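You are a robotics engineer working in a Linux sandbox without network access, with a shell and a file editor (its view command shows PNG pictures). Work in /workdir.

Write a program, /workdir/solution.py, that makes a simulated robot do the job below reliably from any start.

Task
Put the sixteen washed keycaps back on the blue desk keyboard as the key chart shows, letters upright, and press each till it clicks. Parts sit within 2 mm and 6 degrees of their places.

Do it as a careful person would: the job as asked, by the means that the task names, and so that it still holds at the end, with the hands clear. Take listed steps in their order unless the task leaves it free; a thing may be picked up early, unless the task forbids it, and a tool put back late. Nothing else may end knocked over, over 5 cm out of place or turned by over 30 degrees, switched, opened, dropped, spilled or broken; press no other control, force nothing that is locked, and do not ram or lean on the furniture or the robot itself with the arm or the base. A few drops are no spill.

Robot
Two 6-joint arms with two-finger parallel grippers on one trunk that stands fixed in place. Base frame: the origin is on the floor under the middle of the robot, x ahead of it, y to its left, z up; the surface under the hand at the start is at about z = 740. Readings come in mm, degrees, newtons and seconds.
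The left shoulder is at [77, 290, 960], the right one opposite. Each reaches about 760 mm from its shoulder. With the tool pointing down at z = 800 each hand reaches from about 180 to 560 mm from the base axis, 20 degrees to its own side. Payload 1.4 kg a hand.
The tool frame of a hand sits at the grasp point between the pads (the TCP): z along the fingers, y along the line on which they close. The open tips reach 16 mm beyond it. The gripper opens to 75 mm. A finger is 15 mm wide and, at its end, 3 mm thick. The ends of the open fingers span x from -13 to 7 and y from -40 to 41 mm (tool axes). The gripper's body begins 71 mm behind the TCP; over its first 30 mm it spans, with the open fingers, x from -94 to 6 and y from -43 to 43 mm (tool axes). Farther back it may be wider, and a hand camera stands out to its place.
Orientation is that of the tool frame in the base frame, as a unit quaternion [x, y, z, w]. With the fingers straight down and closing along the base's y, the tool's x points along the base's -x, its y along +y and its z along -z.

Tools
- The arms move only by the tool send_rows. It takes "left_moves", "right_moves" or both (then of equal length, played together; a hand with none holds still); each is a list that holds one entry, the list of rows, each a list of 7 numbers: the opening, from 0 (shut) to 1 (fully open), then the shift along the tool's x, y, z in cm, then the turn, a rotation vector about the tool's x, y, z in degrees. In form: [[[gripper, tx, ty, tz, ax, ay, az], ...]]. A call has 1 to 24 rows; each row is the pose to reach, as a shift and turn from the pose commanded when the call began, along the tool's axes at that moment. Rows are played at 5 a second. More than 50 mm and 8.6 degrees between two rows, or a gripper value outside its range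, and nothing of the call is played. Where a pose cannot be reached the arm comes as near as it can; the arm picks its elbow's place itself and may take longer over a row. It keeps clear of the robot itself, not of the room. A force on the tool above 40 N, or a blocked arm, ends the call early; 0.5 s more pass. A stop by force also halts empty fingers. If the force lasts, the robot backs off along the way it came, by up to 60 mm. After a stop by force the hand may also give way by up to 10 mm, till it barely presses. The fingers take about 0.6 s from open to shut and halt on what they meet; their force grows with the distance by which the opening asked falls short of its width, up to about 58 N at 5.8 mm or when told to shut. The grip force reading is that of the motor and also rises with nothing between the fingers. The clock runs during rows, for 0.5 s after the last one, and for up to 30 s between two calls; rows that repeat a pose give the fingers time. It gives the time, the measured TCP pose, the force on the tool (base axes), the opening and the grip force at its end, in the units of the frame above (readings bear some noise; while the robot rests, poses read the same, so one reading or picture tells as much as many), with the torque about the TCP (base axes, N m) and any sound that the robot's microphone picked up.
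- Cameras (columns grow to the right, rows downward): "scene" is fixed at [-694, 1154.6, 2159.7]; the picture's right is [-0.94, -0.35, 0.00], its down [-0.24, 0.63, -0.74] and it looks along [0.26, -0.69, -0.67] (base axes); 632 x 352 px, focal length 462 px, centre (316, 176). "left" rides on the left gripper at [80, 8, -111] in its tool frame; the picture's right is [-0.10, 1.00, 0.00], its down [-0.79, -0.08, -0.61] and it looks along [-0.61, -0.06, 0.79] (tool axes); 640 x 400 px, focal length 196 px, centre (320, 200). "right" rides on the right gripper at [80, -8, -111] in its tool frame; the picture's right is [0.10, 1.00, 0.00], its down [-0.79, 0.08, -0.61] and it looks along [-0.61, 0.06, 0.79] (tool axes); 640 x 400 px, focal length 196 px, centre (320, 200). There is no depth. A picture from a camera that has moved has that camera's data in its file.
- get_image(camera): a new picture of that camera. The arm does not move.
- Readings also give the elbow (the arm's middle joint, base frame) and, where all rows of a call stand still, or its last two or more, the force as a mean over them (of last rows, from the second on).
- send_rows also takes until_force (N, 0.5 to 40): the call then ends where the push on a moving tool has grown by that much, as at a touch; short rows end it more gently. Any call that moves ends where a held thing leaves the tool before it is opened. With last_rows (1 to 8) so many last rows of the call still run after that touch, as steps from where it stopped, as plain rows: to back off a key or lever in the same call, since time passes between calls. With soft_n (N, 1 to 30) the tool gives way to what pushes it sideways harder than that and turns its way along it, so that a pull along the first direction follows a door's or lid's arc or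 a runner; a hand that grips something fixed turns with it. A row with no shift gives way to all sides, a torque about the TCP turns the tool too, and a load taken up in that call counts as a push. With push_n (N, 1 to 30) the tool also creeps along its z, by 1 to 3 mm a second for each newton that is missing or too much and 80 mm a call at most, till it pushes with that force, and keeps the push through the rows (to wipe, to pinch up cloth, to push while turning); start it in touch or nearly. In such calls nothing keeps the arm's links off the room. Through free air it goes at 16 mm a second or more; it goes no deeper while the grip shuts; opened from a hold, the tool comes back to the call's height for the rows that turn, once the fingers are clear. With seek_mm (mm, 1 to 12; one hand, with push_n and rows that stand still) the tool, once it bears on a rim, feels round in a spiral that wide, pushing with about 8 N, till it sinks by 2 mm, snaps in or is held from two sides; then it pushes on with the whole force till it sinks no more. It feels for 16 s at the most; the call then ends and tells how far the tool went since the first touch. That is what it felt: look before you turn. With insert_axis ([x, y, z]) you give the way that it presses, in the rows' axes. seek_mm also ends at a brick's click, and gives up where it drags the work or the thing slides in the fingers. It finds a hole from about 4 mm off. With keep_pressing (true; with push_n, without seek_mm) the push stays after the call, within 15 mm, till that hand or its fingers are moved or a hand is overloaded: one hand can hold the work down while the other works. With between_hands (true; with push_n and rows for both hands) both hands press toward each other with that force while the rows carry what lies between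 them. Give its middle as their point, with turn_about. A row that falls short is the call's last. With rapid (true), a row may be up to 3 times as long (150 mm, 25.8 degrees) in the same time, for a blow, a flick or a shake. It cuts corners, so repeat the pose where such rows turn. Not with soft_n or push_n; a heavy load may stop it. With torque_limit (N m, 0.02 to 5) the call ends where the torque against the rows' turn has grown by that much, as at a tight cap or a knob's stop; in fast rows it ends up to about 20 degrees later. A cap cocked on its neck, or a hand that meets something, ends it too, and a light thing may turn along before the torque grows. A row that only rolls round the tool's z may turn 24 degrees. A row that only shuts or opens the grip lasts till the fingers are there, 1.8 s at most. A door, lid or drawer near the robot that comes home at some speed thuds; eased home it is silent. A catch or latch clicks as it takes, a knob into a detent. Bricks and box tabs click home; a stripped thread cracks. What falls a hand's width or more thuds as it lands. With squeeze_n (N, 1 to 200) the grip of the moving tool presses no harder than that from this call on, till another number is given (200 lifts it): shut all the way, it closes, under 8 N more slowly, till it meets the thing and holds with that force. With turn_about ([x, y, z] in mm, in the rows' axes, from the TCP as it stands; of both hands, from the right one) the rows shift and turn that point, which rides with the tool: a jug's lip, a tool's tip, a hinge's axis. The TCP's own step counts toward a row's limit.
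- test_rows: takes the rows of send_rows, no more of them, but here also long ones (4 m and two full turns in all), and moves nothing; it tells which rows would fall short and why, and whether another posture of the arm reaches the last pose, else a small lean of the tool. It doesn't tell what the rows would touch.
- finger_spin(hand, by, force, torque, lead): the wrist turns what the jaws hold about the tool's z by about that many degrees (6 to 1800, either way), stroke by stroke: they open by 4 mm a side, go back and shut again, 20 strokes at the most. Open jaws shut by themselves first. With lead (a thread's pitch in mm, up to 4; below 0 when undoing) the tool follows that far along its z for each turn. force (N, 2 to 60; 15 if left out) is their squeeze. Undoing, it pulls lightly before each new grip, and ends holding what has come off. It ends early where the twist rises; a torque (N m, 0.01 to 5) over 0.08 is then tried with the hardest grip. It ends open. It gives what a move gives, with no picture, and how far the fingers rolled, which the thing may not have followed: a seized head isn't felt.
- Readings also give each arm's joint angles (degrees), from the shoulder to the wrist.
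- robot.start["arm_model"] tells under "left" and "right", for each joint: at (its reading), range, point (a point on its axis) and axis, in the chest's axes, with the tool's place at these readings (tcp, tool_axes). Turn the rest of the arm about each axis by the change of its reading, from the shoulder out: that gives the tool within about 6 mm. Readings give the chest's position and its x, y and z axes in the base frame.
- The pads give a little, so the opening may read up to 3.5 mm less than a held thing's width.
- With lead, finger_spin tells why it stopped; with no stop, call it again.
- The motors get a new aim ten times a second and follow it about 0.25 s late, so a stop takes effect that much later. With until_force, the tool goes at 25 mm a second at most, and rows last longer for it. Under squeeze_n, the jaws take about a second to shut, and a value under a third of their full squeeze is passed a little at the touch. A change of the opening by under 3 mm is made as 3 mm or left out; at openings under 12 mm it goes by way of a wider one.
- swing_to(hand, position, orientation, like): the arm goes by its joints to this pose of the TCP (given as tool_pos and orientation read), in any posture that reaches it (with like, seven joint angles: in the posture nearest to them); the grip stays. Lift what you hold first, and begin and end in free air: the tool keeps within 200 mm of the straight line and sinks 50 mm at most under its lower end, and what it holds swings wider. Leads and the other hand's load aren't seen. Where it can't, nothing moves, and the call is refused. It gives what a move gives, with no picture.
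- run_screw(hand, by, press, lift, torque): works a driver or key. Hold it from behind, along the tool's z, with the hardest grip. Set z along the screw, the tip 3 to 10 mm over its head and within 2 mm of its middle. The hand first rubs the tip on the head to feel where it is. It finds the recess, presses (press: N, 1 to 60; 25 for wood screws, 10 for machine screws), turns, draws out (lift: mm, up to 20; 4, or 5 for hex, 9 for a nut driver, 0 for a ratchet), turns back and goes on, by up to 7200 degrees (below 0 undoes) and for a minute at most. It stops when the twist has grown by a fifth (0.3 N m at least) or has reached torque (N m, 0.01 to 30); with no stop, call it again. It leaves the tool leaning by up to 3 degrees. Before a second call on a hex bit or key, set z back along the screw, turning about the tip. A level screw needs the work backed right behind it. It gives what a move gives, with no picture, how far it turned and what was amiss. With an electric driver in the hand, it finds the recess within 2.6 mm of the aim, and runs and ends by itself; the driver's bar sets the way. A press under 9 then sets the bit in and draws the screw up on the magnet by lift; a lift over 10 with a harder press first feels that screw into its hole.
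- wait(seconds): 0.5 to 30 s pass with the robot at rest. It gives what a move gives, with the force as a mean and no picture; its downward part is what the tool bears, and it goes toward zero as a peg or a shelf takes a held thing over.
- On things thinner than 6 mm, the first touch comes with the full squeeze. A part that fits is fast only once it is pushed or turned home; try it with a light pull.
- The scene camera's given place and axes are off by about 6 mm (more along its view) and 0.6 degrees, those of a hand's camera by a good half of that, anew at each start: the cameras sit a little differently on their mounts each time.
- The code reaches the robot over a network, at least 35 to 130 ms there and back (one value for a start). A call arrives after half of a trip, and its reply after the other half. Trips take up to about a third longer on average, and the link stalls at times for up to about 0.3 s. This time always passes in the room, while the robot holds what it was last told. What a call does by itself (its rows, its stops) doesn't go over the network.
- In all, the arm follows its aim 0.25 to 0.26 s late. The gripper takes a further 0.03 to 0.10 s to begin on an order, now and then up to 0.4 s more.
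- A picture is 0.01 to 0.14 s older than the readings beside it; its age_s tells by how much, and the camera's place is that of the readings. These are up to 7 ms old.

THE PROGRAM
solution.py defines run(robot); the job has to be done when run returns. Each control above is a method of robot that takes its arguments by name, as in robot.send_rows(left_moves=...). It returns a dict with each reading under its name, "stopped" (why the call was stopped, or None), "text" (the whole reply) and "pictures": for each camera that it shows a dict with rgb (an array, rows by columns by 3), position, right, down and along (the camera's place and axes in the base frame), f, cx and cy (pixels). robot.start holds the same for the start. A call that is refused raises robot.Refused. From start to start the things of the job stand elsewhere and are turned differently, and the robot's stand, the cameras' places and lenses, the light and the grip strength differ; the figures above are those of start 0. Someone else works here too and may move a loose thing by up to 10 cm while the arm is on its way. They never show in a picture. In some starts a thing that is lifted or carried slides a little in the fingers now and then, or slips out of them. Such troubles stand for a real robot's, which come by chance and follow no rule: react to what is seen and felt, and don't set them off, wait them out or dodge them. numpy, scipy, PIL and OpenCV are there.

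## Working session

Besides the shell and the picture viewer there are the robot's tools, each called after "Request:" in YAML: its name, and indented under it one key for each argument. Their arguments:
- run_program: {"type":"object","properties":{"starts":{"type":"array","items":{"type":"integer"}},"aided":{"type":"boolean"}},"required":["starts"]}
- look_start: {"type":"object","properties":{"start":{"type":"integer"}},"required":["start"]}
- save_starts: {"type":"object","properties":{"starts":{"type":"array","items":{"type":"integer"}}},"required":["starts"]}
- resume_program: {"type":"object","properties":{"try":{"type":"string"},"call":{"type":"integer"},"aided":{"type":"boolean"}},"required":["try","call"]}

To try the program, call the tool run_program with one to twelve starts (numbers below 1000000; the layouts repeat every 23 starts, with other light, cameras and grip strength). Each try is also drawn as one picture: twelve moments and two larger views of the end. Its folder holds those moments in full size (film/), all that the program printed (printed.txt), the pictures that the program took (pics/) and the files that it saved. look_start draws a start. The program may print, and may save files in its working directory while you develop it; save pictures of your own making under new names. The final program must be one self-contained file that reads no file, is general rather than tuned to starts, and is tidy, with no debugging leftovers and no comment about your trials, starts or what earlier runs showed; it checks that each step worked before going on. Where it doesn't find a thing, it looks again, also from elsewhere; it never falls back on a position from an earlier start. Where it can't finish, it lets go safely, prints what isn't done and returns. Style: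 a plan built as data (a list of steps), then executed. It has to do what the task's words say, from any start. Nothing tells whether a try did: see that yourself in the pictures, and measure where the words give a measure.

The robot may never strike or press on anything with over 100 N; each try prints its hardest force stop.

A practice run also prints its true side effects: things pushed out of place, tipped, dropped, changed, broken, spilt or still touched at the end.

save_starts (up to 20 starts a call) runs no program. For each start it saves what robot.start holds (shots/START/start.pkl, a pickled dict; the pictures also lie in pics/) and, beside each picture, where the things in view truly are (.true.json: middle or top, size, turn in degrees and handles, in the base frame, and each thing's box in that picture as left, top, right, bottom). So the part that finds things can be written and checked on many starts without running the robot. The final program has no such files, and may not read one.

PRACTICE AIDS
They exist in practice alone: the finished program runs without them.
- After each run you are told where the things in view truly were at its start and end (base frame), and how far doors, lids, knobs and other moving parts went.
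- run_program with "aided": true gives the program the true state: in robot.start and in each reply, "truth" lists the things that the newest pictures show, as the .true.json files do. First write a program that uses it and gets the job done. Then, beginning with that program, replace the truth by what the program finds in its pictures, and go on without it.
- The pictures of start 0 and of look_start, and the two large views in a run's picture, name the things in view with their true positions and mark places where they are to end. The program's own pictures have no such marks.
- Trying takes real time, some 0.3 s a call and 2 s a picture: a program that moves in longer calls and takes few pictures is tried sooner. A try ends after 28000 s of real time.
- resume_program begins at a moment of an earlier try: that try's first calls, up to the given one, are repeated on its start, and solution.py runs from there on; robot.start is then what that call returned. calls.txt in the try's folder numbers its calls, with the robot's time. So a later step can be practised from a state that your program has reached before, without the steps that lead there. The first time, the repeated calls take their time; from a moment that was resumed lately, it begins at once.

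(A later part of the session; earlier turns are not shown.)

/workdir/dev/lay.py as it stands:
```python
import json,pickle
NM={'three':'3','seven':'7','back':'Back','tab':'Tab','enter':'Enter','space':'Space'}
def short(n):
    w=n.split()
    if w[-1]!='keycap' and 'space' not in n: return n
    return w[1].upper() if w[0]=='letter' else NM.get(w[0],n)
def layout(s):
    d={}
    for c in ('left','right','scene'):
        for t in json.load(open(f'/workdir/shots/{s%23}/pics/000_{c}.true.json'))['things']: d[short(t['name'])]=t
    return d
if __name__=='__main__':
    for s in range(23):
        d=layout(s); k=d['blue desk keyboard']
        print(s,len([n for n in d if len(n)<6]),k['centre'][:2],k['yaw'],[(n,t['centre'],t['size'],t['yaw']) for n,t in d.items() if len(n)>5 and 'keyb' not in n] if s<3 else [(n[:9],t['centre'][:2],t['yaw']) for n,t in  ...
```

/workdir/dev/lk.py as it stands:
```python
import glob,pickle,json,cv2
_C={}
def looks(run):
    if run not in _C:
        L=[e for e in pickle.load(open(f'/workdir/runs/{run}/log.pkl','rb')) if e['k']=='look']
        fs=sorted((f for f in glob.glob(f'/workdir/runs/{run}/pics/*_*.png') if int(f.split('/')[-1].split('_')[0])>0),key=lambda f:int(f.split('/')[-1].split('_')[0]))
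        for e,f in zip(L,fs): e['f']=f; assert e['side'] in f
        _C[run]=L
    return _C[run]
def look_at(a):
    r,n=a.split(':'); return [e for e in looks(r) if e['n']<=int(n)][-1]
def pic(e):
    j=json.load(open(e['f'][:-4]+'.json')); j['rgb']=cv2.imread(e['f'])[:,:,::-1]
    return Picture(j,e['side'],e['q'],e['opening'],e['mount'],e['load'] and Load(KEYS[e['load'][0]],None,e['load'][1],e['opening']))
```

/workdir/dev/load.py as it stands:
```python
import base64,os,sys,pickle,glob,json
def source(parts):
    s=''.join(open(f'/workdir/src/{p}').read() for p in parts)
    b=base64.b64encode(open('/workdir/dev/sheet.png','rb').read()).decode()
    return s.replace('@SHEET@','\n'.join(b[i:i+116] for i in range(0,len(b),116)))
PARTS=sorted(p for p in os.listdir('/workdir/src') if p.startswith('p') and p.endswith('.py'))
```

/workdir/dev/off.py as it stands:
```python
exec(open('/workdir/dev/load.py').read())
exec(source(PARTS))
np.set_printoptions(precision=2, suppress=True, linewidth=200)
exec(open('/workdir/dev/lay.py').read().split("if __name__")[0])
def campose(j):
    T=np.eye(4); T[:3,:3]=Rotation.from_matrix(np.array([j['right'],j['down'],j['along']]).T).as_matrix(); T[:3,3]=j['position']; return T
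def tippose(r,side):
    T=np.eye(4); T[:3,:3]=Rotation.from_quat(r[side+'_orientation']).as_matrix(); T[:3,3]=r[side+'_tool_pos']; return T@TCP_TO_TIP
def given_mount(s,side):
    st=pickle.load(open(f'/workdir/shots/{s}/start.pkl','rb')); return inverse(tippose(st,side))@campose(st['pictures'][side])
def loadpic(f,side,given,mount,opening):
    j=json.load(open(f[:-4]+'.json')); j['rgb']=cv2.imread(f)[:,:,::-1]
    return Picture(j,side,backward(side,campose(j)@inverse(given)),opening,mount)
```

```bash
cd /workdir; cat src/p5_plan.py
```

```text
# ---------------------------------------------------------------- choosing grasps and viewpoints

GRIP_HEIGHT = 7.0  # of the fingers' lowest edge over the cap's base; lower, they jam between the keys
DEEP_GRIP_HEIGHT = 5.0  # for a cap that only goes to another spot on the table
FINGER_ROOM = 4.5  # beside a cap, for each open finger
HOOK_GAP = 6.0  # between a cap and the shut fingers that come down behind it
HOVER = 45.0
CARRY_HEIGHT = KEY_TOPS + 18
TRAVEL_HEIGHT = 805.0
HANDLE = KEYS["H"]  # the key by which the keyboard is drawn aside
MOST_DRAWN = 40.0
BARRED = 50.0  # the cost of going just beyond a limit
PITCHES = (12, -12, 20, -20, 27, -27, 33, -33, 38, -37, 43, 47)
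STEEP_PITCHES = (66, -66, 73, -73, 80, -80)
GRIPPER_BODY = np.r_[box((4, -46, -96), (-48, 0, 48), (-87, -120)), box((-5, -87), (-40, 40), (-190, -260))]
CAMERA_BODY = apply(shift(78, 0, -127) @ turn("y", -37.5), box((-13, 13), (-21, 21), (0, -26)))
HAND_BODY = np.r_[GRIPPER_BODY, CAMERA_BODY]

Grasp = namedtuple("Grasp", "side hold width pitch skew")  # hold: the tip's pose in the cap's frame
Move = namedtuple("Move", "cost action grasp goal")  # goal: the pose on the table afterwards
NO_MOVE = Move(math.inf, None, None, None)


def lowest_edge(pitch):
    """The point of the fingers' ends that meets a cap's sloping sides."""
    return np.array([5 if pitch > 0 else -8, 0, 0])


def hand_points(opening):
    """Points on the outside of the hand, in the tip's frame."""
    fingers = [(x, sign * (opening / 2 + thickness), -up)
               for up, thickness in ((0, 2.6), (8, 3.8), (16, 5), (24, 6.3), (40, 11), (60, 19))
               for x in (5, -1.5 - up / 2, -8 - 0.9 * up) for sign in (1, -1)]
    return np.r_[fingers, HAND_BODY]


def wrist_room(T, q):
    """How high the wrist is over the table; where it bends back, its motor hangs lower."""
    return (T @ inverse(WRIST_TO_TIP))[2, 3] - TABLE - 30 - 75 * max(0.0, math.sin(link_angles(q)[2]))


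def shortfall(value, least, ample):
    """A cost that rises from 0 at `ample` to 1 at `least`; a little below that it is barred, then infinite."""
    share = max(0.0, (ample - value) / (ample - least))
    return share ** 2 if share <= 1 else BARRED * share if share < 1.25 else math.inf


def ways(step, distances):
    """Shifts over the table, in directions so many degrees apart."""
    return [distance * turn("z", angle)[:2, 0] for angle in range(0, 360, step) for distance in distances]


def grip_height(grasp):
    """Of the fingers' lowest edge over the cap's base."""
    return apply(grasp.hold, lowest_edge(grasp.pitch))[2]


def pick_pose(T, grasp):
    """The tip's pose for gripping a cap that lies at T; the closing fingers undo a skew."""
    return T @ turn("z", grasp.skew) @ grasp.hold


def pick_opening(grasp):
    skew = math.radians(abs(grasp.skew))
    return grasp.width and grasp.width * (math.cos(skew) + math.sin(skew)) + 2 * FINGER_ROOM


def doubt(grasp, failed):
    """A cost for each grasp like this one that has failed."""
    return 2 * sum(grasp.side == other.side and length(between(grasp.hold, other.hold)[3:]) < 45 for other in failed)


def grasps(key, T, height=GRIP_HEIGHT):
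    """Ways to hold a cap that lies at T by two opposite faces."""
    widths = {1: 18.0, 2: CAP_HEIGHT + 2} if is_bar(key) else {0: 2 * key.half, 1: 18.0}
    for side, (axis, width), sign, pitch in itertools.product(SIDES, widths.items(), (1, -1), PITCHES):
        x, y, z = sign * T[:3, axis]
        if abs(z) > 0.3:
            continue
        if upright(T):
            places, reach = [(0, 0, height)], -lowest_edge(pitch)
        elif is_bar(key):
            places, reach = [(0, 0, CAP_HEIGHT / 2)] if axis == 2 else [(-50, 0, 1), (50, 0, 1)], (0, 0, 3.5)
        else:
            places, reach = [(0, 0, 1)], (0, 0, 3.5)
        for place in places:
            hand = level(*apply(T, place), math.degrees(math.atan2(-x, y))) @ turn("y", 180 - pitch) @ shift(*reach)
            yield Grasp(side, inverse(T) @ hand, width, pitch, 0)


def rough_grasps(key, T):
    """Grasps that only serve to carry a cap: askew on a small one, off the middle of a long one."""
    for grasp in grasps(key, T, DEEP_GRIP_HEIGHT) if abs(T[2, 2]) > 0.9 else ():
        if key.half < 10:
            yield from (grasp._replace(skew=skew) for skew in (-14, 14, -28, 28))
        elif grasp.width < 19:
            yield from (grasp._replace(hold=shift(share * key.half) @ grasp.hold) for share in (-0.35, 0.35, -0.7, 0.7))


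def hooks(key, T, way):
    """Ways to set shut fingers behind a cap that lies at T, so as to draw it along this direction."""
    fingers = hand_points(0)[:-len(HAND_BODY)]
    for side, lean, roll in itertools.product(SIDES, (0, 20, 30, 38, 45, 52), (0, -90, 90)):
        x, y, _ = middle(T) - SHOULDER[side]
        hand = turn("z", math.degrees(math.atan2(y, x))) @ turn("y", -lean) @ turn("z", roll) @ DOWN
        hand[2, 3] = TABLE + 3 - apply(hand, fingers)[:, 2].min()
        for gap in range(12, 100, 3):
            pose = shift(*(middle(T)[:2] - gap * way)) @ hand
            if box_distance(apply(pose, fingers), T @ shift(z=CAP_HEIGHT / 2), (key.half, 9, 5.5)) > HOOK_GAP - 1:
                yield Grasp(side, inverse(T) @ pose, 0, lean, 0)
                break


def grasp_cost(grasp):
    off_middle = max(abs(grasp.hold[0, 3]) - 10, 0) if grasp.width else 0
    return (grasp.pitch / 25) ** 2 + 0.4 * (grasp.width > 19) + abs(grasp.skew) / 10 + off_middle / 10


def resting(key, T):
    """A cap with the orientation of T on the table, over the origin."""
    return on_table(key, shift(*-middle(T)) @ T)


def tumbles(key, T, grasp):
    """Tilts in which to let go of an overturned cap so that it falls on a face nearer its base.

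    From its top a cap goes by way of a side, but the space bar is tipped end over end.
    """
    goal, slack, pitches = 0, 42, PITCHES
    if tilt(T) > 150:
        goal, slack, pitches = (0, 72, STEEP_PITCHES) if is_bar(key) else (SIDE_TILT, 22, PITCHES)
    for pitch, roll in [*((pitch, 0) for pitch in pitches), (grasp.pitch, -64), (grasp.pitch, 64)]:
        hand = pick_pose(T, grasp) @ turn("y", grasp.pitch) @ turn("x", roll) @ turn("y", -pitch)
        rest = resting(key, hand @ inverse(grasp.hold))
        unsteady = goal and (roll or (key.half > 10 and abs(rest[2, 0]) > 0.3))
        if abs(tilt(rest) - goal) < slack and not unsteady:
            heights = apply(rest @ grasp.hold, hand_points(pick_opening(grasp)))[:, 2] - TABLE
            lift = max(1.0, 3 - heights[:6].min())
            if heights[-len(HAND_BODY):].min() + lift > 8:
                yield 4 * ((tilt(rest) - goal) / slack) ** 2 + (pitch / 30) ** 2 + abs(roll) / 30, shift(z=lift) @ rest


def remoteness(spot):
    """A cost for a spot on the table so near the trunk, or so far out, that some grasps are barred."""
    away = min(length(spot - shoulder[:2]) for shoulder in SHOULDER.values())
    return np.interp(spot[0], (240, 330), (1, 0)) + np.interp(away, (420, 520), (0, 1))


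class Planner:
    """Rates poses of the hands for reach and clearance, and picks the next move of a cap."""

    def __init__(self, scene):
        self.scene = scene
        self.blind = set()  # sides whose cameras show too little to guide the hand

    def reach_cost(self, side, T):
        if side in self.blind:
            return math.inf
        q = self.scene.estimate.joints(side, T)
        across = -SIDES[side] * T[1, 3]
        cost = (shortfall(joint_room(q), 5, 15) + 4 * shortfall(q[2] - STRAIGHT_ELBOW, 20, 58)
                + shortfall(260 - across, 0, 160) + shortfall(wrist_room(T, q), 25, 50))
        return cost + 6 * shortfall(trunk_room(side, q), 1, 20) if cost < math.inf else cost

    def pose_cost(self, side, T, opening, name=None, on_keyboard=False):
        """How awkward it is to come down to this pose; the cap `name` is no obstacle."""
        cost = self.reach_cost(side, T)
        if cost == math.inf:
            return cost
        cost = max(cost, self.reach_cost(side, shift(z=CAP_HEIGHT + 4 if on_keyboard else HOVER) @ T))
        points = apply(T, hand_points(opening))
        body = points[-len(HAND_BODY):]
        cost += shortfall(body[:, 2].min() - TABLE, 8, 30) + shortfall(points[:, 2].min() - TABLE, 1, 2)
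        if not self.scene.has_keyboard or cost == math.inf:
            return cost
        board = self.scene.solid("keyboard")
        cost += shortfall(box_distance(body, *board), 3, 20)
        if on_keyboard:
            return cost
        cost += 2 * shortfall(box_distance(points, *board), -2, 8)
        for other in self.scene.lying - {name}:
            if length(self.scene.place(other) - T[:2, 3]) < 220:
                cost += 2 * shortfall(box_distance(points, *self.scene.solid(other)), -4, 6)
        low = points[(points[:, 2] < TABLE + 45) & (np.linalg.norm(points[:, :2] - T[:2, 3], axis=1) > 25)]
        return cost + 0.1 * np.count_nonzero(~self.scene.is_bare(low))

    def pick_cost(self, key, T, grasp):
        return self.pose_cost(grasp.side, pick_pose(T, grasp), pick_opening(grasp), key.name)

    def is_free(self, key, spot, margin=22):
        """Whether there is bare table all round the spot, away from the keyboard and the other caps."""
        room = key.half + margin
        ring = box(np.linspace(-room, room, 7), np.linspace(-room, room, 7), (0,))[:, :2]
        ring = ring[np.linalg.norm(ring, axis=1) <= room + 1]
        return (box_distance([(*spot, TABLE)], *self.scene.solid("keyboard")) > room + 10
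                and self.scene.is_bare(spot + ring).all()
                and all(length(spot - self.scene.place(other)) > room + KEYS[other].half
                        for other in self.scene.lying - {key.name}))

    def is_way_free(self, name, way):
        """Whether the keyboard or a cap can slide this way without meeting anything."""
        T, half = self.scene.solid(name)
        points = apply(T, box(np.linspace(-1, 1, 15), np.linspace(-1, 1, 5), (-1, 1)) * half)
        swept = np.concatenate([points + (*way * share, 0) for share in np.linspace(0.25, 1, 6)])
        ahead = swept[(np.abs(apply(inverse(T), swept)) > half + 16).any(1)]
        others = [self.scene.solid(other) for other in {"keyboard", *self.scene.lying} - {name}]
        return (self.scene.is_bare(ahead).sum() >= 0.8 * len(ahead)
                and all(box_distance(swept, *other) > min(6, box_distance(points, *other) - 1) for other in others))

    def free_spots(self, key, *places):
        """Free spots with what it costs to go by them between these places, cheapest first."""
        spots = [spot for spot in box(range(240, 580, 30), range(-360, 361, 30), (0,))[:, :2] if self.is_free(key, spot)]
        return sorted(((remoteness(spot) + sum(length(spot - place) for place in places) / 400, spot)
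                       for spot in spots), key=first)

    def best_spot(self, key, spots, rest, needs, limit=math.inf):
        """The cheapest way to stand the cap as `rest` on a spot, so that it suits the grasps `needs`."""
        best = math.inf, None
        for way, spot in spots:
            for yaw in range(0, 360, 30) if way < limit else ():
                cost, goal = way, level(*spot, 0, yaw) @ rest
                for grasp in needs:
                    cost += self.pick_cost(key, goal, grasp) if cost < limit else 0
                if cost < limit:
                    best, limit = (cost, goal), cost
        return best

    def push_cost(self, side, T):
        """How awkward it is to push down at this pose of the tip: the pose commanded must clear the trunk too."""
        cost = self.pose_cost(side, T, 18, on_keyboard=True)
        if cost < math.inf:
            room = trunk_room(side, pushing(side, self.scene.estimate.joints(side, T), 17))
            cost += np.interp(room, (-15, 0, 12), (6, 2, 0))
        return cost

    def stem_cost(self, key, side, held):
        """The cost of bringing a cap so held to its stem, and the pose held: a blank cap fits both ways round."""
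        pitch = -math.degrees(math.asin(held[0, 2]))
        if abs(held[1, 0]) > 0.7 and not (-30 < pitch < -16 or pitch > 16):  # the fingers would rest on the next row
            return math.inf, held
        options = [(0.0, held), (0.3 if is_bar(key) else math.inf, held @ turn("z", 180))]
        return min(((cost + self.push_cost(side, self.scene.slot(key) @ inverse(pose)), pose)
                    for cost, pose in cheapest(options, 2)), key=first)

    def endings(self, key, T, grasp):
        """What a grasp can achieve, and at what cost: the stem for an upright cap, else a tumble."""
        if upright(T):
            return [(2 * grasp_cost(grasp) + self.stem_cost(key, grasp.side, inverse(grasp.hold))[0], None)]
        return list(tumbles(key, T, grasp))

    def rate_endings(self, key, T, failed):
        """The cost of each grasp's endings, wherever on the table the cap may lie."""
        return [(cost + doubt(grasp, failed), grasp) for grasp in grasps(key, T) for cost, _ in self.endings(key, T, grasp)]

    def direct(self, key, T, failed, spots):
        """The cheapest move that takes the cap straight to an ending."""
        moves = [(self.pick_cost(key, T, grasp) + doubt(grasp, failed) + cost, grasp, goal)
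                 for grasp in grasps(key, T) for cost, goal in self.endings(key, T, grasp)]
        best = NO_MOVE
        for cost, grasp, goal in cheapest(moves, 6):
            if goal is not None:
                more, goal = self.best_spot(key, spots, goal, [grasp], best.cost - cost)
                cost += more
            if cost < best.cost:
                best = Move(cost, "insert" if goal is None else "carry", grasp, goal)
        return best

    def relay(self, key, T, failed, spots, best):
        """A move to a free spot from which an ending can be reached, if that is cheaper than `best`."""
        picks = [(self.pick_cost(key, T, grasp) + doubt(grasp, failed) + grasp_cost(grasp) / 2, grasp)
                 for grasp in (*grasps(key, T, DEEP_GRIP_HEIGHT), *(rough_grasps(key, T) if best.cost > 5 else ()))]
        ends = self.rate_endings(key, T, failed)
        for (pick, now), (end, later) in itertools.product(cheapest(picks, 4), cheapest(ends, 4)):
            cost = pick + end + 2
            more, goal = self.best_spot(key, spots, resting(key, T), [later, now._replace(skew=0)], best.cost - cost)
            if cost + more < best.cost:
                best = Move(cost + more, "carry", now, goal)
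        return best

    def drag(self, key, T, failed):
        """The cheapest move that draws the cap over the table to where it can be gripped."""
        options = []
        for way in ways(20, (30, 50, 70)):
            if self.is_way_free(key.name, way):
                goal = shift(*way) @ T
                grip = min(self.pick_cost(key, goal, grasp) + grasp_cost(grasp) for grasp in grasps(key, goal))
                options.append((min(grip, 8 + min(length(goal[:2, 3] - p[:2]) for p in SHOULDER.values()) / 50), way, goal))
        moves = [(4 + grip + self.pick_cost(key, T, hook) + self.pick_cost(key, goal, hook) + grasp_cost(hook) / 2
                  + doubt(hook, failed), "drag", hook, goal)
                 for grip, way, goal in cheapest(options, 20) for hook in hooks(key, T, way / length(way))]
        return Move(*min(moves + [NO_MOVE], key=first))

    def grip_on_keys(self, key, failed, action, height=GRIP_HEIGHT, yaw=0):
        """The cheapest way to grip a cap that lies on the keyboard at this key's place."""
        options = (grasp._replace(hold=turn("z", yaw) @ grasp.hold) for grasp in grasps(key, np.eye(4), height))
        return Move(*min(((self.endings(key, np.eye(4), grasp)[0][0] + doubt(grasp, failed), action, grasp, None)
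                          for grasp in options), key=first))

    def or_make_room(self, plan, *arguments):
        """The move that this method plans, unless that gets much cheaper with the keyboard drawn a little aside."""
        best = plan(self, *arguments)
        if best.cost < 8:
            return best
        grip = self.grip_on_keys(HANDLE, [], "draw_keyboard")
        for way in ways(30, (22, 36)):
            if length(self.scene.drawn + way) < MOST_DRAWN and self.is_way_free("keyboard", way):
                goal, trial = shift(*way) @ self.scene.pose("keyboard"), copy.deepcopy(self)
                trial.scene.estimate.put("keyboard", goal)
                cost = 3 + length(way) / 30 + grip.cost + plan(trial, *arguments).cost
                best = min(best, grip._replace(cost=cost, goal=goal), key=first)
        return best

    def on_keys(self, *arguments):
        return self.or_make_room(Planner.grip_on_keys, *arguments)

    def salvage(self, key, x, y, yaw, failed):
        """A stand-in for the key at the place on the keyboard where its cap has fallen, and a move to grip it there.

        The tries take turns between a cap that sticks out and one that has sunk into an empty slot.
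        """
        for slot in (KEYS[name] for name in WASHED if name not in self.scene.seated):
            room = slot.half - key.half
            if len(failed) % 2 and room >= 0 and abs(x - slot.x) < slot.half and abs(y - slot.y) < 8:
                key = key._replace(x=np.clip(x, slot.x - room, slot.x + room), y=slot.y)
                return key, self.on_keys(key, failed, "salvage")
        key = key._replace(x=x, y=y)
        return key, self.on_keys(key, failed, "salvage", CAP_HEIGHT + (2, 0, 0, 1)[len(failed) % 4], yaw)

    def grip_on_table(self, key, failed):
        """The cheapest move that begins with a grip on a cap that lies on the table."""
        T = self.scene.pose(key.name)
        spots = self.free_spots(key, T[:2, 3], self.scene.slot(key)[:2, 3])
        return self.relay(key, T, failed, spots, self.direct(key, T, failed, spots))

    def next_move(self, key, failed):
        """The best next move of a cap that lies on the table, given the grasps that have failed."""
        T = self.scene.pose(key.name)
        best = self.or_make_room(Planner.grip_on_table, key, failed)
        ending = min(self.rate_endings(key, T, failed), key=first, default=NO_MOVE)[0]
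        if best.cost > ending + 10:
            drag = self.drag(key, T, failed)
            return min(best, drag._replace(cost=drag.cost + ending), key=first)
        return best

    def viewpoints(self, spot, height):
        """Sides and poses from which a hand's camera looks down on the spot, best first."""
        views = []
        for side, swing, back in itertools.product(SIDES, (0, -45, 45, -90, 90), range(0, 200, 30)):
            out = np.asarray(spot, float) - SHOULDER[side][:2]
            yaw = math.degrees(math.atan2(out[1], out[0])) + swing
            T = level(*(spot - back * out / length(out)), height, yaw) @ shift(28) @ DOWN
            cost = self.pose_cost(side, T, FULL_OPENING, on_keyboard=True) + back / 40 + abs(swing) / 90
            views.append((cost, side, swing, T))
        best = {}
        for cost, side, swing, T in sorted(views, key=first):
            if cost < BARRED:
                best.setdefault((side, swing), (cost, side, T))
        return list(best.values())
```

```bash
cd /workdir; cat src/p6_job.py
```

```text
# ---------------------------------------------------------------- the job

CARRY_SQUEEZE, PUSH_SQUEEZE = 10, 14
PUSH_FORCES = (6, 12, 17, 22, 27)
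WIDTH_SLOPE = 5 / 11  # by how much a cap narrows for each millimetre of height
PAD_GIVE = 0.35
UNCLICKED = 1.0  # by how much a cap stands higher till it clicks
OVEREXPOSED = 215  # a brightness of the table at which legends wash out
SURVEY_SPOTS = [np.array([x, y]) for x in (480, 300, 620) for y in (100, -100, 300, -300)]


class Job:
    """The steps of the plan."""

    def __init__(self, robot):
        self.scene = Scene()
        self.planner = Planner(self.scene)
        self.arms = {side: Arm(robot, side, self.scene.estimate) for side in SIDES}
        self.inspected = set()
        self.setbacks = dict.fromkeys(WASHED, "it does not show on its stem")

    # ---- getting about and looking

    def park(self, side):
        arm = self.arms[side]
        if not arm.parked:
            arm.travel(shift(270, 450 * SIDES[side], 950) @ DOWN, 880)
            arm.parked = True

    def use(self, side):
        """This arm, with the other one out of its way."""
        for other in SIDES.keys() - {side}:
            self.park(other)
        return self.arms[side]

    def view(self, side, T):
        """Take in what the camera shows from this pose; tell whether that includes the keyboard."""
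        arm = self.use(side)
        arm.asked_opening = FULL_OPENING
        arm.travel(T, TRAVEL_HEIGHT)
        arm.set_opening(FULL_OPENING)
        picture = arm.look()
        found = self.scene.see_keyboard(picture)
        if self.scene.has_keyboard:
            self.scene.see_table(picture)
        if found:
            self.scene.see_stems(picture)
        return picture, found

    def view_spot(self, spot, height, rank=0, sides=SIDES):
        views = [(cost + self.arms[side].parked, side, T)
                 for cost, side, T in self.planner.viewpoints(spot, height) if side in sides]
        if views:
            with contextlib.suppress(Trouble):
                return self.view(*sorted(views, key=first)[rank % len(views)][1:])
        return None, False

    def measure_fingers(self, side):
        """Find where the camera truly sits, from pictures of the fingers against bare table."""
        arm = self.use(side)
        for x, y in ((260, 380), (250, 220), (330, 300), (400, 120), (260, 60), (450, 250)):
            arm.travel(shift(x, y * SIDES[side], 840) @ turn("y", 195), TRAVEL_HEIGHT)
            pictures = []
            for opening in (FULL_OPENING, 58, 42, 26):
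                arm.set_opening(opening)
                pictures.append(arm.look())
            if pictures[0].table_level > OVEREXPOSED:
                self.planner.blind.add(side)
                raise Trouble(f"the {side} camera is overexposed, so that hand is not used")
            mount = fit_mount(pictures)
            if mount is not None:
                arm.mount = mount
                return
        raise Trouble(f"the {side} fingers do not show clearly")

    def find_keyboard(self):
        last = self.scene.pose("keyboard")[:2, 3] if self.scene.has_keyboard else (420, 0)
        for spot in [last, *SURVEY_SPOTS]:
            picture, found = self.view_spot(spot, 900)
            if found:
                return
            guesses = keyboard_guesses(picture, self.scene.camera(picture), set(WASHED) - self.scene.seated) if picture else []
            if guesses and self.view_spot(guesses[0][:2, 3], 850)[1]:
                return
        raise Trouble("the keyboard is not to be seen")

    def learn_arm(self, side):
        """Look at the keyboard from several postures, which shows the arm's errors."""
        for rank, (along, height) in enumerate(((0, 860), (70, 830), (-70, 830), (0, 900))):
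            self.view_spot(apply(self.scene.pose("keyboard"), (along, 0, 0))[:2], height, rank, [side])

    def find_caps(self, names):
        """Look where these caps were last, at what lies unread, and round the table, till they are found."""
        scene = self.scene
        for rank, height in enumerate((820, 810, 840)):
            visited = []
            while missing := [name for name in names if name not in scene.lying | scene.on_stem | scene.seated]:
                last = [scene.place(name) for name in missing if name in scene.estimate.placed]
                near = last[0] if last else scene.pose("keyboard")[:2, 3]
                unread, others = (sorted(spots, key=lambda spot: length(spot - near)) for spots in (scene.unread, SURVEY_SPOTS))
                views = [(spot, height + 20) for spot in last] + [(spot, height) for spot in unread]
                views += [(spot, height + 60) for spot in others]
                reach = 250 if len(last) == len(missing) else math.inf
                views = [(spot, z) for spot, z in views
                         if length(spot - near) < reach and all(length(spot - other) > 20 for other in visited)]
                if not views:
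                    break
                visited.append(views[0][0])
                self.view_spot(*views[0], rank)

    def find_on_keyboard(self, key):
        """Where on the keyboard a cap has fallen: x, y and its turn."""
        scene, misfits = self.scene, []
        for rank, along in itertools.product(range(2), (-100, 0, 100)):
            picture, found = self.view_spot(apply(scene.pose("keyboard"), (along, 0, 0))[:2], 860, rank)
            if found:
                missing = set(WASHED) - scene.seated - scene.on_stem
                misfits.append(keyboard_misfit(picture, scene.in_camera(picture, scene.pose("keyboard")), missing))
        place = worst_patch(misfits, key) if misfits else None
        if place is None:
            raise CapGone("it is not to be seen")
        return place

    def inspect(self):
        """Make sure that each cap that has clicked shows on its stem, with its legend upright."""
        scene = self.scene
        if scene.seated == self.inspected:
            return
        scene.on_stem -= scene.seated
        for rank, name in itertools.product(range(3), WASHED):
            if name in scene.seated - scene.on_stem:
                self.view_spot(scene.slot(KEYS[name])[:2, 3], 835, rank)
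        scene.seated &= scene.on_stem
        self.inspected = set(scene.seated)

    # ---- handling a cap

    def hover_over(self, arm, key, grasp):
        """Bring the open hand over the cap and make sure that the grasp still suits it."""
        scene, planned = self.scene, self.scene.pose(key.name)
        hover = shift(z=HOVER) @ pick_pose(planned, grasp)
        arm.asked_opening = pick_opening(grasp)
        arm.travel(hover, hover[2, 3] + 5)
        arm.shake(arm.aim(hover))
        picture = arm.look()
        scene.see_keyboard(picture)
        if key.name not in scene.see_table(picture) and not (key.name in scene.lying and scene.track_cap(picture, key)):
            scene.lying.discard(key.name)
            raise Trouble("it is not where it was")
        change = between(planned, scene.pose(key.name))
        if length(change[:3]) > 15 or length(change[3:]) > 15:
            raise Trouble("it has been moved")
        if self.planner.pick_cost(key, scene.pose(key.name), grasp) == math.inf:
            raise Trouble("there is no longer room for the hand")

    def close_in(self, arm, key, grasp, height, tolerance):
        """Bring the open fingers to this height over their grasp, by what the camera shows."""
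        for _ in range(3):
            arm.settle(shift(z=height) @ pick_pose(self.scene.pose(key.name), grasp), tolerance, 6)
            picture = arm.look()
            self.scene.see_keyboard(picture, search=False)
            self.scene.track_cap(picture, key)
            miss = arm.tip()[:3, 3] - pick_pose(self.scene.pose(key.name), grasp)[:3, 3] - (0, 0, height)
            if length(miss[:2]) < tolerance[0] + 0.8 and abs(miss[2]) < tolerance[1] + 0.5:
                return
        if length(miss) > 6:
            raise Trouble("the hand does not get down to it")

    def grip(self, arm, key, grasp):
        """Shut the fingers on the cap; if the grip is a good one, it is then the arm's load."""
        T = self.scene.pose(key.name)
        hold = inverse(T) @ arm.tip()
        arm.shut(CARRY_SQUEEZE)
        if upright(T) and not grasp.skew:
            height = (grasp.width - arm.opening - PAD_GIVE) / WIDTH_SLOPE
            if 1.5 < height < 10:
                self.scene.estimate.feel(arm.side, arm.q, lowest_edge(grasp.pitch), T[2, 3] + height)
            good = abs(height - grip_height(grasp)) < 1.2 + GRIP_HEIGHT - grip_height(grasp)
            across = grasp.hold[:3, 1]  # the fingers centre the cap and square it
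            hold = turn("z", math.degrees(math.asin(np.cross(hold[:3, 1], across)[2]))) @ hold
            hold[:3, 3] -= across * (across @ hold[:3, 3])
            hold[2, 3] += height - apply(hold, lowest_edge(grasp.pitch))[2]
        else:
            good, hold = grasp.width - 4.8 < arm.opening < pick_opening(grasp) - 7.5, grasp.hold
        if good:
            arm.load = Load(key, grasp, inverse(hold), arm.opening)
        return good

    def pick(self, arm, key, grasp):
        """Grip a cap that lies on the table, and lift it."""
        self.hover_over(arm, key, grasp)
        self.close_in(arm, key, grasp, 13, (2.0, 2.5))
        for _ in range(4):
            self.close_in(arm, key, grasp, 0, (1.2, 0.9))
            if self.grip(arm, key, grasp):
                self.scene.lying.discard(key.name)
                return arm.rise(arm.tip()[2, 3] + CARRY_HEIGHT - TABLE, step=6)
            missed = arm.opening < 8
            arm.set_opening(pick_opening(grasp))
            if missed:
                break
        self.scene.lying.discard(key.name)
        raise Trouble("the fingers get no good grip on it")

    def check_load(self, arm, picture):
        """Make sure that the cap is still held as it was, and note by its legend how it has slid."""
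        key, _, held, opening = arm.load
        if abs(arm.opening - opening) > 1.6:
            raise Trouble("it has slid in the fingers")
        top = inverse(arm.mount) @ held @ shift(z=CAP_HEIGHT)
        if not is_bar(key) and picture.sharpness(top) > 0.85:
            score, offset = find_legend(picture, top, key, 5)
            along = np.cross(held[1, :3], (0, 0, 1))  # the only level way in which the fingers let it slide
            if score > 0.7:
                arm.load = arm.load._replace(pose=held @ shift(*along * (along[:2] @ offset)))

    def release(self, arm, opening, way, **options):
        """Set the fingers to this opening, draw them out this way, and go up."""
        arm.load = None
        arm.set_opening(opening, **options)
        arm.shake(arm.aim(shift(*way) @ arm.tip()), 1.2)
        arm.rise(TRAVEL_HEIGHT - 15)

    def withdraw(self, arm):
        """Let go of a cap on the keyboard, and make sure that the fingers have come free of the keys."""
        low, shut = arm.tip(), arm.opening
        for opening in (shut + 2.8, 0, shut + 2.8, 0):
            with contextlib.suppress(Trouble):
                self.release(arm, opening, (0, 0, 12), squeeze_n=1)
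            arm.set_opening(shut + 12)
            if arm.opening > shut + 8:
                return
            arm.travel(low, step=5)
        raise Trouble("the fingers are stuck between the keys")

    def set_down(self, arm, goal, check=True):
        """Carry the load to this pose on the table and let it go."""
        key, _, held, _ = arm.load
        T = goal @ inverse(held)
        above = shift(z=CARRY_HEIGHT - TABLE) @ T
        arm.travel(above, above[2, 3], step=25)
        picture = arm.look()
        self.scene.see_keyboard(picture)
        self.scene.see_table(picture)
        if check and not self.planner.is_free(key, goal[:2, 3], 12):
            raise Trouble("the spot for it is no longer free")
        arm.settle(shift(z=10) @ T, (3, 2), 2)
        arm.settle(T, (3, 1.5), 4)
        if tilt(goal) < 1:
            self.scene.estimate.put(key.name, goal, 3)
            self.scene.lying.add(key.name)
        else:
            self.scene.estimate.lose(key.name, goal)
        self.release(arm, arm.opening + 2 * FINGER_ROOM + 2, -22 * T[:3, 2])

    def sight_keyboard(self, arm):
        """Where the fingers hide the keys, look from nearer the keyboard's middle."""
        board, tip = self.scene.pose("keyboard"), arm.tip()
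        in_view = apply(inverse(board), apply(tip, (45, 0, 0)))[:2]
        aside = board[:2, :2] @ (np.clip(in_view, (-95, -20), (95, 20)) - in_view)
        T = shift(*aside, CARRY_HEIGHT + CAP_HEIGHT - tip[2, 3]) @ tip
        if self.planner.reach_cost(arm.side, T) < BARRED:
            arm.travel(T, T[2, 3], step=25)
        if not self.scene.see_keyboard(arm.look()):
            raise KeyboardGone("the keyboard is not where it was")

    def line_up(self, arm, key, held):
        """Bring the hand to just over the cap's stem; give the tip's pose for the cap to be home."""
        scene, low, hidden = self.scene, False, False
        for tries in range(8):
            cost, held = self.planner.stem_cost(key, arm.side, arm.load.pose if arm.load else held)
            if cost == math.inf:
                raise Trouble("the hand can no longer reach the stem")
            home, base = scene.slot(key) @ inverse(held), held[:3, 3]
            over = shift(z=CAP_HEIGHT + 4) @ home
            miss, askew = length((apply(arm.tip(), base) - apply(over, base))[:2]), length(between(arm.tip(), over)[3:])
            if low and miss < 1.2 + 0.15 * tries and askew < 1.6 + 0.25 * tries:
                return home, base
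            low = miss < 12 and askew < 12
            if low:
                arm.settle(over, (0.9, 1.5), 3, base)
            else:
                carry = shift(z=CARRY_HEIGHT - KEY_TOPS - 4) @ over
                arm.travel(carry, carry[2, 3], step=25)
            picture = arm.look()
            if arm.load:
                self.check_load(arm, picture)
            scene.estimate.loosen("keyboard", 0.3)
            if not scene.see_keyboard(picture) and not hidden:
                self.sight_keyboard(arm)
                low, hidden = False, True
        raise Trouble("the hand does not come to rest over the stem")

    def reach_in(self, arm, key, grasp):
        """Bring the open fingers to a cap that lies unclicked at this key's place; below the tops they have little room."""
        arm.set_opening(grasp.width + (-0.5 if grip_height(grasp) < CAP_HEIGHT - 2 else 26))
        home, base = self.line_up(arm, key, inverse(grasp.hold))
        arm.settle(shift(z=5) @ home, (0.8, 2.0), 4, base)
        arm.settle(shift(z=UNCLICKED) @ home, (1.0, 0.9), 3, base)

    def push_home(self, arm, key, held):
        """Come down over the stem and push, harder and harder, till the cap clicks."""
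        for _ in range(2):
            home, base = self.line_up(arm, key, held)
            arm.clicked = False
            try:
                arm.settle(shift(z=5) @ home, (1.0, 2.5), 4, base)
                for force in PUSH_FORCES if arm.tip()[2, 3] < home[2, 3] + 9 else ():
                    if not arm.clicked:
                        arm.push(home, force, squeeze_n=PUSH_SQUEEZE)
                arm.shake(arm.aim(arm.tip()), 1.2)
            except Trouble:
                if not arm.clicked:
                    raise
            self.scene.estimate.loosen("keyboard", 1.5)
            if arm.clicked:
                return self.scene.seated.add(key.name)
            arm.rise(CARRY_HEIGHT + GRIP_HEIGHT, step=5)
        raise Trouble("it does not click")

    # ---- the planner's moves

    def insert(self, arm, key, move):
        """Take the cap to its stem, push it home and let it go."""
        self.pick(arm, key, move.grasp)
        self.push_home(arm, key, arm.load.pose)
        self.withdraw(arm)

    def carry(self, arm, key, move):
        """Take the cap to another place on the table."""
        self.pick(arm, key, move.grasp)
        self.set_down(arm, move.goal)

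    def drag(self, arm, key, move):
        """With shut fingers behind it, draw the cap over the table."""
        way = (move.goal - self.scene.pose(key.name))[:2, 3]
        self.hover_over(arm, key, move.grasp)
        for height in (13, 0):
            self.close_in(arm, key, move.grasp, height, (2.0, 1.5))
        self.scene.lying.discard(key.name)
        self.scene.estimate.lose(key.name, move.goal)
        arm.slide(way * (1 + HOOK_GAP / length(way)))
        arm.rise(TRAVEL_HEIGHT - 15)

    def draw_keyboard(self, arm, _, move):
        """Grip a key in its middle and draw the keyboard over the table."""
        scene = self.scene
        way = (move.goal - scene.pose("keyboard"))[:2, 3]
        self.reach_in(arm, HANDLE, move.grasp)
        before = scene.pose("keyboard")
        arm.shut(PUSH_SQUEEZE)
        scene.estimate.put("keyboard", shift(*way) @ before)
        scene.drawn += way
        arm.slide(way)
        self.withdraw(arm)
        self.find_keyboard()
        scene.drawn += (scene.pose("keyboard") - before)[:2, 3] - way

    def press(self, arm, key, move):
        """Push home a cap that has fallen onto its stem: in the grip, which squares it, or else with shut fingers."""
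        self.scene.on_stem.discard(key.name)
        for _ in range(3):
            self.reach_in(arm, key, move.grasp)
            self.scene.estimate.put(key.name, shift(z=UNCLICKED) @ self.scene.slot(key), 1)
            if self.grip(arm, key, move.grasp):
                self.push_home(arm, key, arm.load.pose)
                return self.withdraw(arm)
            self.withdraw(arm)
        arm.set_opening(0)
        self.push_home(arm, key, inverse(shift(z=CAP_HEIGHT - GRIP_HEIGHT) @ move.grasp.hold))
        arm.rise(TRAVEL_HEIGHT - 15)

    def salvage(self, arm, key, move):
        """Take a cap that has fallen onto the keyboard, however it lies, and let it go just over the table."""
        self.reach_in(arm, key, move.grasp)
        arm.shut(CARRY_SQUEEZE)
        if not 8 < arm.opening < move.grasp.width + 9:
            self.withdraw(arm)
            raise Trouble("the fingers have missed it")
        grasp = move.grasp._replace(hold=shift(z=CAP_HEIGHT - grip_height(move.grasp)) @ move.grasp.hold)
        arm.load = Load(key, grasp, inverse(grasp.hold), arm.opening)
        self.scene.estimate.lose(key.name, arm.tip())
        self.let_go(arm)
        self.scene.lying.discard(key.name)

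    def let_go(self, arm):
        """Free the hand; a cap that it still holds goes back on the table."""
        for tries_left in (2, 1, 0):
            if arm.load:
                key, grasp, held, _ = arm.load
                with contextlib.suppress(Trouble):
                    arm.rise(CARRY_HEIGHT + GRIP_HEIGHT)
                    spots = self.planner.free_spots(key, arm.tip()[:2, 3])
                    rest = resting(key, self.scene.pose(key.name))
                    goal = self.planner.best_spot(key, spots, rest, [grasp._replace(skew=0)])[1]
                    self.set_down(arm, self.scene.pose(key.name) if goal is None else goal, tries_left)
        arm.rise(TRAVEL_HEIGHT - 15)

    def choose_move(self, name, failed):
        """Find the cap and give its key, or a stand-in for it, with its next move."""
        key = KEYS[name]
        self.find_caps([name])
        if name in self.scene.on_stem:
            return key, self.planner.on_keys(key, failed, "press")
        if name in self.scene.lying:
            return key, self.planner.next_move(key, failed)
        return self.planner.salvage(key, *self.find_on_keyboard(key), failed)

    def make_move(self, key, move, failed):
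        """Make a move; if it fails, note its grasp and free the hand."""
        if move.cost == math.inf:
            self.scene.lying.discard(key.name)  # it may have been seen wrongly, or moved since
            raise Trouble("no hand can get at it")
        arm = self.use(move.grasp.side)
        try:
            getattr(self, move.action)(arm, key, move)
        except Trouble as trouble:
            failed.append(move.grasp)
            self.let_go(arm)
            if isinstance(trouble, KeyboardGone):
                self.find_keyboard()
            raise

    def seat(self, name, limit, patience):
        """Bring one cap home, but leave it for later if a move on the table costs over `limit` or too many fail."""
        failed = []
        for _ in range(patience + 6):
            if name in self.scene.seated or not patience:
                return
            try:
                key, move = self.choose_move(name, failed)
                if name in self.scene.lying and move.cost > limit:
                    return
                self.make_move(key, move, failed)
            except Trouble as trouble:
                self.setbacks[name] = str(trouble)
                patience = 0 if isinstance(trouble, CapGone) else patience - 1

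    def report(self):
        """Print what is not done."""
        for name in WASHED:
            if name not in self.scene.seated:
                print(f"Not done: the {name} cap; {self.setbacks[name]}.")
        print(f"{len(self.scene.seated)} of {len(WASHED)} caps have clicked home.")


def make_plan():
    """The steps in their order, each a method of Job and its arguments.

    The caps are gone through in rounds: the easy ones first, which makes room for the others.
    """
    def seat_all(limit, patience):
        return [(Job.seat, name, limit, patience) for name in WASHED]

    return [
        *((Job.measure_fingers, side) for side in SIDES),
        (Job.find_keyboard,),
        *((Job.learn_arm, side) for side in SIDES),
        (Job.find_caps, WASHED),
        *seat_all(3.5, 3),
        *seat_all(12, 3),
        *seat_all(math.inf, 6),
        (Job.inspect,),
        *seat_all(math.inf, 12),
        (Job.inspect,),
        *seat_all(math.inf, 6),
        *((Job.park, side) for side in SIDES),
    ]


def run(robot):
    job = Job(robot)
    for step, *arguments in make_plan():
        try:
            step(job, *arguments)
        except Trouble as trouble:
            print(f"In the step {step.__name__}: {trouble}.")
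            if step is Job.find_keyboard:
                break
    job.report()
```

```bash
cd /workdir; cat dev/sc.py; cat dev/m.py; cat dev/debug.py | head -120; ls runs/053_start66 runs/053_start66/pics | head -40; head -40 runs/053_start66/calls.txt | cut -c1-150
```

```text
exec(open('/workdir/dev/off.py').read()); exec(open('/workdir/dev/lk.py').read())
def scene_of(e):
    sc=Scene(); sc.estimate.put('keyboard',e['board']); sc.has_keyboard=True; sc.seated=set(e['seated']); cam=e['tip']@e['mount']
    sc.camera=lambda p:cam
    def see(picture,name,rough,*a): sc.estimate.put(name,rough); return True
    sc.estimate.see=see
    return sc
import sys,numpy as np
exec(open('/workdir/dev/lk.py').read())
# montage: m.py scale cols crop(x0,y0,x1,y1|-) run:call ...
S=float(sys.argv[1]); cols=int(sys.argv[2]); crop=None if sys.argv[3]=='-' else list(map(int,sys.argv[3].split(','))); ims=[]
for a in sys.argv[4:]:
    e=look_at(a); im=cv2.imread(e['f'])
    if crop: im=im[crop[1]:crop[3],crop[0]:crop[2]]
    im=cv2.resize(im,None,fx=S,fy=S,interpolation=cv2.INTER_CUBIC if S>1 else cv2.INTER_AREA)
    cv2.putText(im,a.split(':')[0].replace('_start','s')+' %d'%e['n'],(3,14),0,0.5,(0,255,255),1); ims.append(im)
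while len(ims)%cols: ims.append(ims[0]*0)
cv2.imwrite('/workdir/v/a.png',np.vstack([np.hstack(ims[i:i+cols]) for i in range(0,len(ims),cols)]))


# ======== development instrumentation ========
import pickle as _pk, time as _time, traceback as _tb, functools as _ft
np.set_printoptions(precision=2, suppress=True, linewidth=220)
_OUT = open('out.txt', 'w'); _LOG = []; _S = dict(n=0, t=0, truth={}, pic=0)
def P(*a): print('[%d %.0fs]' % (_S['n'], _S['t']), *a, file=_OUT, flush=True)
_NM = {'three': '3', 'seven': '7', 'back': 'Back', 'tab': 'Tab', 'enter': 'Enter', 'space': 'Space', 'blue': 'keyboard'}
def _short(n):
    w = n.split(); return w[1].upper() if w[0] == 'letter' else _NM.get(w[0], n)
class _Robot:
    def __init__(s, r): s._r = r; s.start = r.start; s.Refused = r.Refused
    def __getattr__(s, k):
        f = getattr(s._r, k)
        def g(**kw):
            if _S['n'] > MAXCALLS: raise RuntimeError('too many calls')
            r = f(**kw); _S['n'] += 1
            if 'time' in r: _S['t'] = r['time']
            if r.get('truth'): _S['truth'] = {_short(t['name']): t for t in r['truth']}
            ex = [l for l in r['text'].split('\n') if l and not l.startswith(('hardest', 'left joints', 'right joints', 'left_', 'right_', 'chest', 'head', 'time', 'stops so'))] if k == 'send_rows' else []
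            if ex: P('   !', ex)
            _S['reply'] = r if k == 'send_rows' else _S.get('reply')
            return r
        return g
def _wrap(cls, name, before=None, after=None):
    f = getattr(cls, name, None)
    if f is None: return
    @_ft.wraps(f)
    def g(s, *a, **k):
        if before: before(s, *a, **k)
        try: r = f(s, *a, **k)
        except Trouble as e:
            if cls is not Arm and not getattr(e, 'told', 0): P('  X', name, type(e).__name__, e); e.told = 1
            raise
        if after: after(s, r, *a, **k)
        return r
    setattr(cls, name, g)
def _tr(n):
    t = _S['truth'].get(n); return t and (t['centre'], t['yaw'], t['tilt'], t['foot_top_z'])
def _g(g): return '%s p%d s%d w%d' % (g.side, g.pitch, g.skew, g.width)
def _look(s, r):
    r.n = _S['n']; _LOG.append(dict(k='look', n=_S['n'], side=s.side, q=s.q, opening=s.opening, mount=s.mount, tip=s.tip(), truth=_S['truth'], step=_S.get('step'), load=s.load and (s.load.key.name, s.load.pose),
        board=s.estimate.pose('keyboard') if 'keyboard' in s.estimate.placed else None, seated=set(_S['job'].scene.seated)))
_wrap(Arm, 'look', after=_look)
def _settled(s, r, T, tolerance=0, tries=0, point=(0, 0, 0)): P('    settle', r, apply(s.tip(), point) - apply(T, point), 'droop', s.droop)
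_wrap(Arm, 'settle', after=_settled)
_wrap(Arm, 'push', after=lambda s, r, T, force, **k: P('    push', force, 'off', s.tip()[:3, 3] - T[:3, 3], 'F', _S['reply'][s.side + '_contact_force'], 'open', s.opening, s.clicked))
_wrap(Estimate, 'feel', before=lambda s, side, q, point, height: P('    feel h %.2f est %.2f' % (height - TABLE, apply(s.tip(side, q), point)[2] - TABLE)))
_see = Estimate.see
def _see2(s, picture, name, rough, points, pixels, noise):
    rel = lambda: inverse(s.pose(name)) @ s.tip(picture.side, picture.q)
    a = rel() if name in s.placed else None
    r = _see(s, picture, name, rough, points, pixels, noise)
    _LOG.append(dict(k='see', n=picture.n, name=name, points=points, pixels=pixels, ok=r, pose=s.pose(name) if name in s.placed else None, tip=s.tip(picture.side, picture.q)))
    if a is not None and (name == 'keyboard' or _S.get('step') == name or not r): P('    see', name, len(points), r, 'tip change', rel()[:3, 3] - a[:3, 3], '%.2f deg' % length(between(a, rel())[3:]))
    return r
Estimate.see = _see2
_wrap(Job, '__init__', before=lambda s, robot: _S.update(job=s))
_wrap(Job, 'view', after=lambda s, r, side, T: P(' view', side, T[:3, 3].round(), round(heading(T @ DOWN)), r[1], 'lying', len(s.scene.lying), 'unread', len(s.scene.unread), _tr(_S.get('step')) or ''))
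_wrap(Job, 'measure_fingers', after=lambda s, r, side: P('mount', side, s.arms[side].mount[:3, 3] + (2, 0, 16)))
def _dump(s, r, names):
    if len(names) > 1: _pk.dump({k: (v.__dict__ if k == 'estimate' else v) for k, v in s.scene.__dict__.items()}, open('scene.pkl', 'wb'))
_wrap(Job, 'find_caps', after=_dump)
def _seat(s, name, limit, patience):
    _S['step'] = name
    if name not in s.scene.seated: P('== seat', name, limit)
_wrap(Job, 'seat', before=_seat)
_wrap(Planner, 'next_move', after=lambda s, r, key, *a: P('  move %.1f' % r.cost, r.action, r.grasp and _g(r.grasp), 'stem' if r.goal is None else (r.goal[:3, 3].round().tolist(), round(tilt(r.goal)))))
_wrap(Job, 'pick', before=lambda s, arm, key, g: P('  pick', key.name, _g(g), s.scene.pose(key.name)[:3, 3].round(), round(heading(s.scene.pose(key.name))), 'tilt', round(tilt(s.scene.pose(key.name)))))
_wrap(Job, 'grip', after=lambda s, r, arm, key, g: P('    grip', arm.opening, between(inverse(g.hold), arm.load.pose) if r else None))
def _chk(s, arm, picture): _S['before'] = arm.load.pose
_wrap(Job, 'check_load', before=_chk, after=lambda s, r, arm, picture: P('    load', between(_S['before'], arm.load.pose)[:2], arm.opening))
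_wrap(Job, 'set_down', before=lambda s, arm, goal, *a: P('  set down', goal[:3, 3].round(), round(heading(goal))))
_wrap(Job, 'push_home', before=lambda s, arm, key, held: (P('  insert' if arm.load else '  press'), _S.update(ins=arm.load)), after=lambda s, r, arm, key, held: P('  OK', key.name))
_wrap(Job, 'drag', before=lambda s, arm, key, m: P('  drag', _g(m.grasp), s.scene.pose(key.name)[:2, 3].round(), m.goal[:2, 3].round()))
_wrap(Job, 'draw_keyboard', before=lambda s, arm, key, m: P('  draw', _g(m.grasp), (m.goal - s.scene.pose('keyboard'))[:2, 3].round(), _tr('keyboard')), after=lambda s, r, *a: P('  drawn', s.scene.drawn, _tr('keyboard')))
_wrap(Job, 'sight_keyboard', before=lambda s, arm: P('  sight'))
_wrap(Job, 'inspect', before=lambda s: P('== seat inspect'), after=lambda s, r: P('inspected', sorted(set(WASHED) - s.scene.seated)))
_wrap(Arm, 'anchor', after=lambda s, r: P('    anchor', s.command_known))
for _n in 'close_in line_up hover_over find_keyboard make_move choose_move park let_go press insert carry salvage'.split(): _wrap(Job, _n)
_wrap(Job, 'reach_in', before=lambda s, arm, key, g: P('  reach', _g(g), 'h %.0f' % grip_height(g), round(key.x), round(key.y)))
def _kb(n):
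    t, k = _S['truth'].get(n), _S['truth'].get('keyboard')
    return t and k and (apply(inverse(level(*k['centre'][:2], 0, k['yaw'])), t['centre']).round().tolist(), round(t['tilt']), round(t['yaw'] - k['yaw']))
_wrap(Job, 'find_on_keyboard', after=lambda s, r, key: P('  litter', np.round(r), _kb(key.name)))
_wrap(Arm, 'shut', after=lambda s, r, q: P('    shut', s.opening))
_lose = Estimate.lose
def _lose2(s, name, T): P('    lost', name, apply(inverse(s.pose('keyboard')), T[:3, 3]).round()); _lose(s, name, T)
Estimate.lose = _lose2
def _rel(s, arm):
    if CHECK and arm.load:
        key, g, held, _ = arm.load; p = arm.look()
        ok = s.scene.see_keyboard(p, search=False)
        P('    seated vs held', ok, between(s.scene.slot(key), arm.tip() @ held), 'prior', between(s.scene.slot(key), arm.tip() @ _S['ins'].pose)[:3], _tr(key.name))
        _LOG.append(dict(k='seated', n=p.n, name=key.name, grasp=tuple(g), held=held, prior=_S['ins'].pose, true=inverse(arm.tip()) @ s.scene.slot(key)))
_wrap(Job, 'withdraw', before=_rel)
_wrap(Job, "release", before=lambda s, arm, o, w, **k: _S.update(o=arm.opening))
_wrap(Arm, 'set_opening', after=lambda s, r, o, **k: k.get('squeeze_n') == 1 and P('    release %.1f -> %.1f' % (_S['o'], s.opening), 'STUCK' * (o == 0)))
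CHECK = False; MAXCALLS = 1500
_run = run
def run(robot):
    t = _time.time()
    try: _run(_Robot(robot))
    except Exception: P(_tb.format_exc()); print('CRASH')
    P('done', 'real %.0f' % (_time.time() - t), 'missing', [n for n in WASHED if n not in _S['job'].scene.seated]); _pk.dump(_LOG, open('log.pkl', 'wb'))
runs/053_start66:
calls.txt
film
film.png
log.pkl
out.txt
pics
printed.txt
scene.pkl
solution.py

runs/053_start66/pics:
000_left.json
000_left.png
000_right.json
000_right.png
000_scene.json
000_scene.png
005_left.json
005_left.png
007_left.json
007_left.png
009_left.json
009_left.png
011_left.json
011_left.png
016_right.json
016_right.png
018_right.json
018_right.png
021_right.json
021_right.png
023_right.json
023_right.png
027_right.json
027_right.png
029_right.json
029_right.png
031_right.json
031_right.png
1 2.8 s send_rows
2 4.9 s send_rows
3 6.2 s send_rows
4 6.4 s get_image
5 7.7 s send_rows
6 7.9 s get_image
7 9.4 s send_rows
8 9.5 s get_image
9 11.1 s send_rows
10 11.2 s get_image
11 12.9 s send_rows
12 14.4 s send_rows
13 15.7 s send_rows
14 15.8 s get_image
15 17.3 s send_rows
16 17.5 s get_image
17 19.0 s send_rows
18 19.1 s get_image
19 20.6 s send_rows
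20 20.8 s get_image
21 22.7 s send_rows
22 24.4 s send_rows
23 24.5 s get_image
24 26.0 s send_rows
25 26.1 s get_image
26 27.6 s send_rows
27 27.7 s get_image
28 29.3 s send_rows
29 29.5 s get_image
30 30.9 s send_rows
31 32.4 s send_rows
32 32.6 s get_image
33 34.0 s send_rows
34 34.2 s get_image
35 35.6 s send_rows
36 35.8 s get_image
37 37.3 s send_rows
38 37.5 s get_image
39 39.9 s send_rows
40 42.4 s send_rows
```

```bash
cd /workdir; cat dev/off.py dev/lk.py; python3 dev/m.py 0.6 3 - 053_start66:14 053_start66:23 053_start66:32 053_start73:4 053_start73:13 053_start73:22
```

```text
exec(open('/workdir/dev/load.py').read())
exec(source(PARTS))
np.set_printoptions(precision=2, suppress=True, linewidth=200)
exec(open('/workdir/dev/lay.py').read().split("if __name__")[0])
def campose(j):
    T=np.eye(4); T[:3,:3]=Rotation.from_matrix(np.array([j['right'],j['down'],j['along']]).T).as_matrix(); T[:3,3]=j['position']; return T
def tippose(r,side):
    T=np.eye(4); T[:3,:3]=Rotation.from_quat(r[side+'_orientation']).as_matrix(); T[:3,3]=r[side+'_tool_pos']; return T@TCP_TO_TIP
def given_mount(s,side):
    st=pickle.load(open(f'/workdir/shots/{s}/start.pkl','rb')); return inverse(tippose(st,side))@campose(st['pictures'][side])
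def loadpic(f,side,given,mount,opening):
    j=json.load(open(f[:-4]+'.json')); j['rgb']=cv2.imread(f)[:,:,::-1]
    return Picture(j,side,backward(side,campose(j)@inverse(given)),opening,mount)
import glob,pickle,json,cv2
_C={}
def looks(run):
    if run not in _C:
        L=[e for e in pickle.load(open(f'/workdir/runs/{run}/log.pkl','rb')) if e['k']=='look']
        fs=sorted((f for f in glob.glob(f'/workdir/runs/{run}/pics/*_*.png') if int(f.split('/')[-1].split('_')[0])>0),key=lambda f:int(f.split('/')[-1].split('_')[0]))
        for e,f in zip(L,fs): e['f']=f; assert e['side'] in f
        _C[run]=L
    return _C[run]
def look_at(a):
    r,n=a.split(':'); return [e for e in looks(r) if e['n']<=int(n)][-1]
def pic(e):
    j=json.load(open(e['f'][:-4]+'.json')); j['rgb']=cv2.imread(e['f'])[:,:,::-1]
    return Picture(j,e['side'],e['q'],e['opening'],e['mount'],e['load'] and Load(KEYS[e['load'][0]],None,e['load'][1],e['opening']))
```

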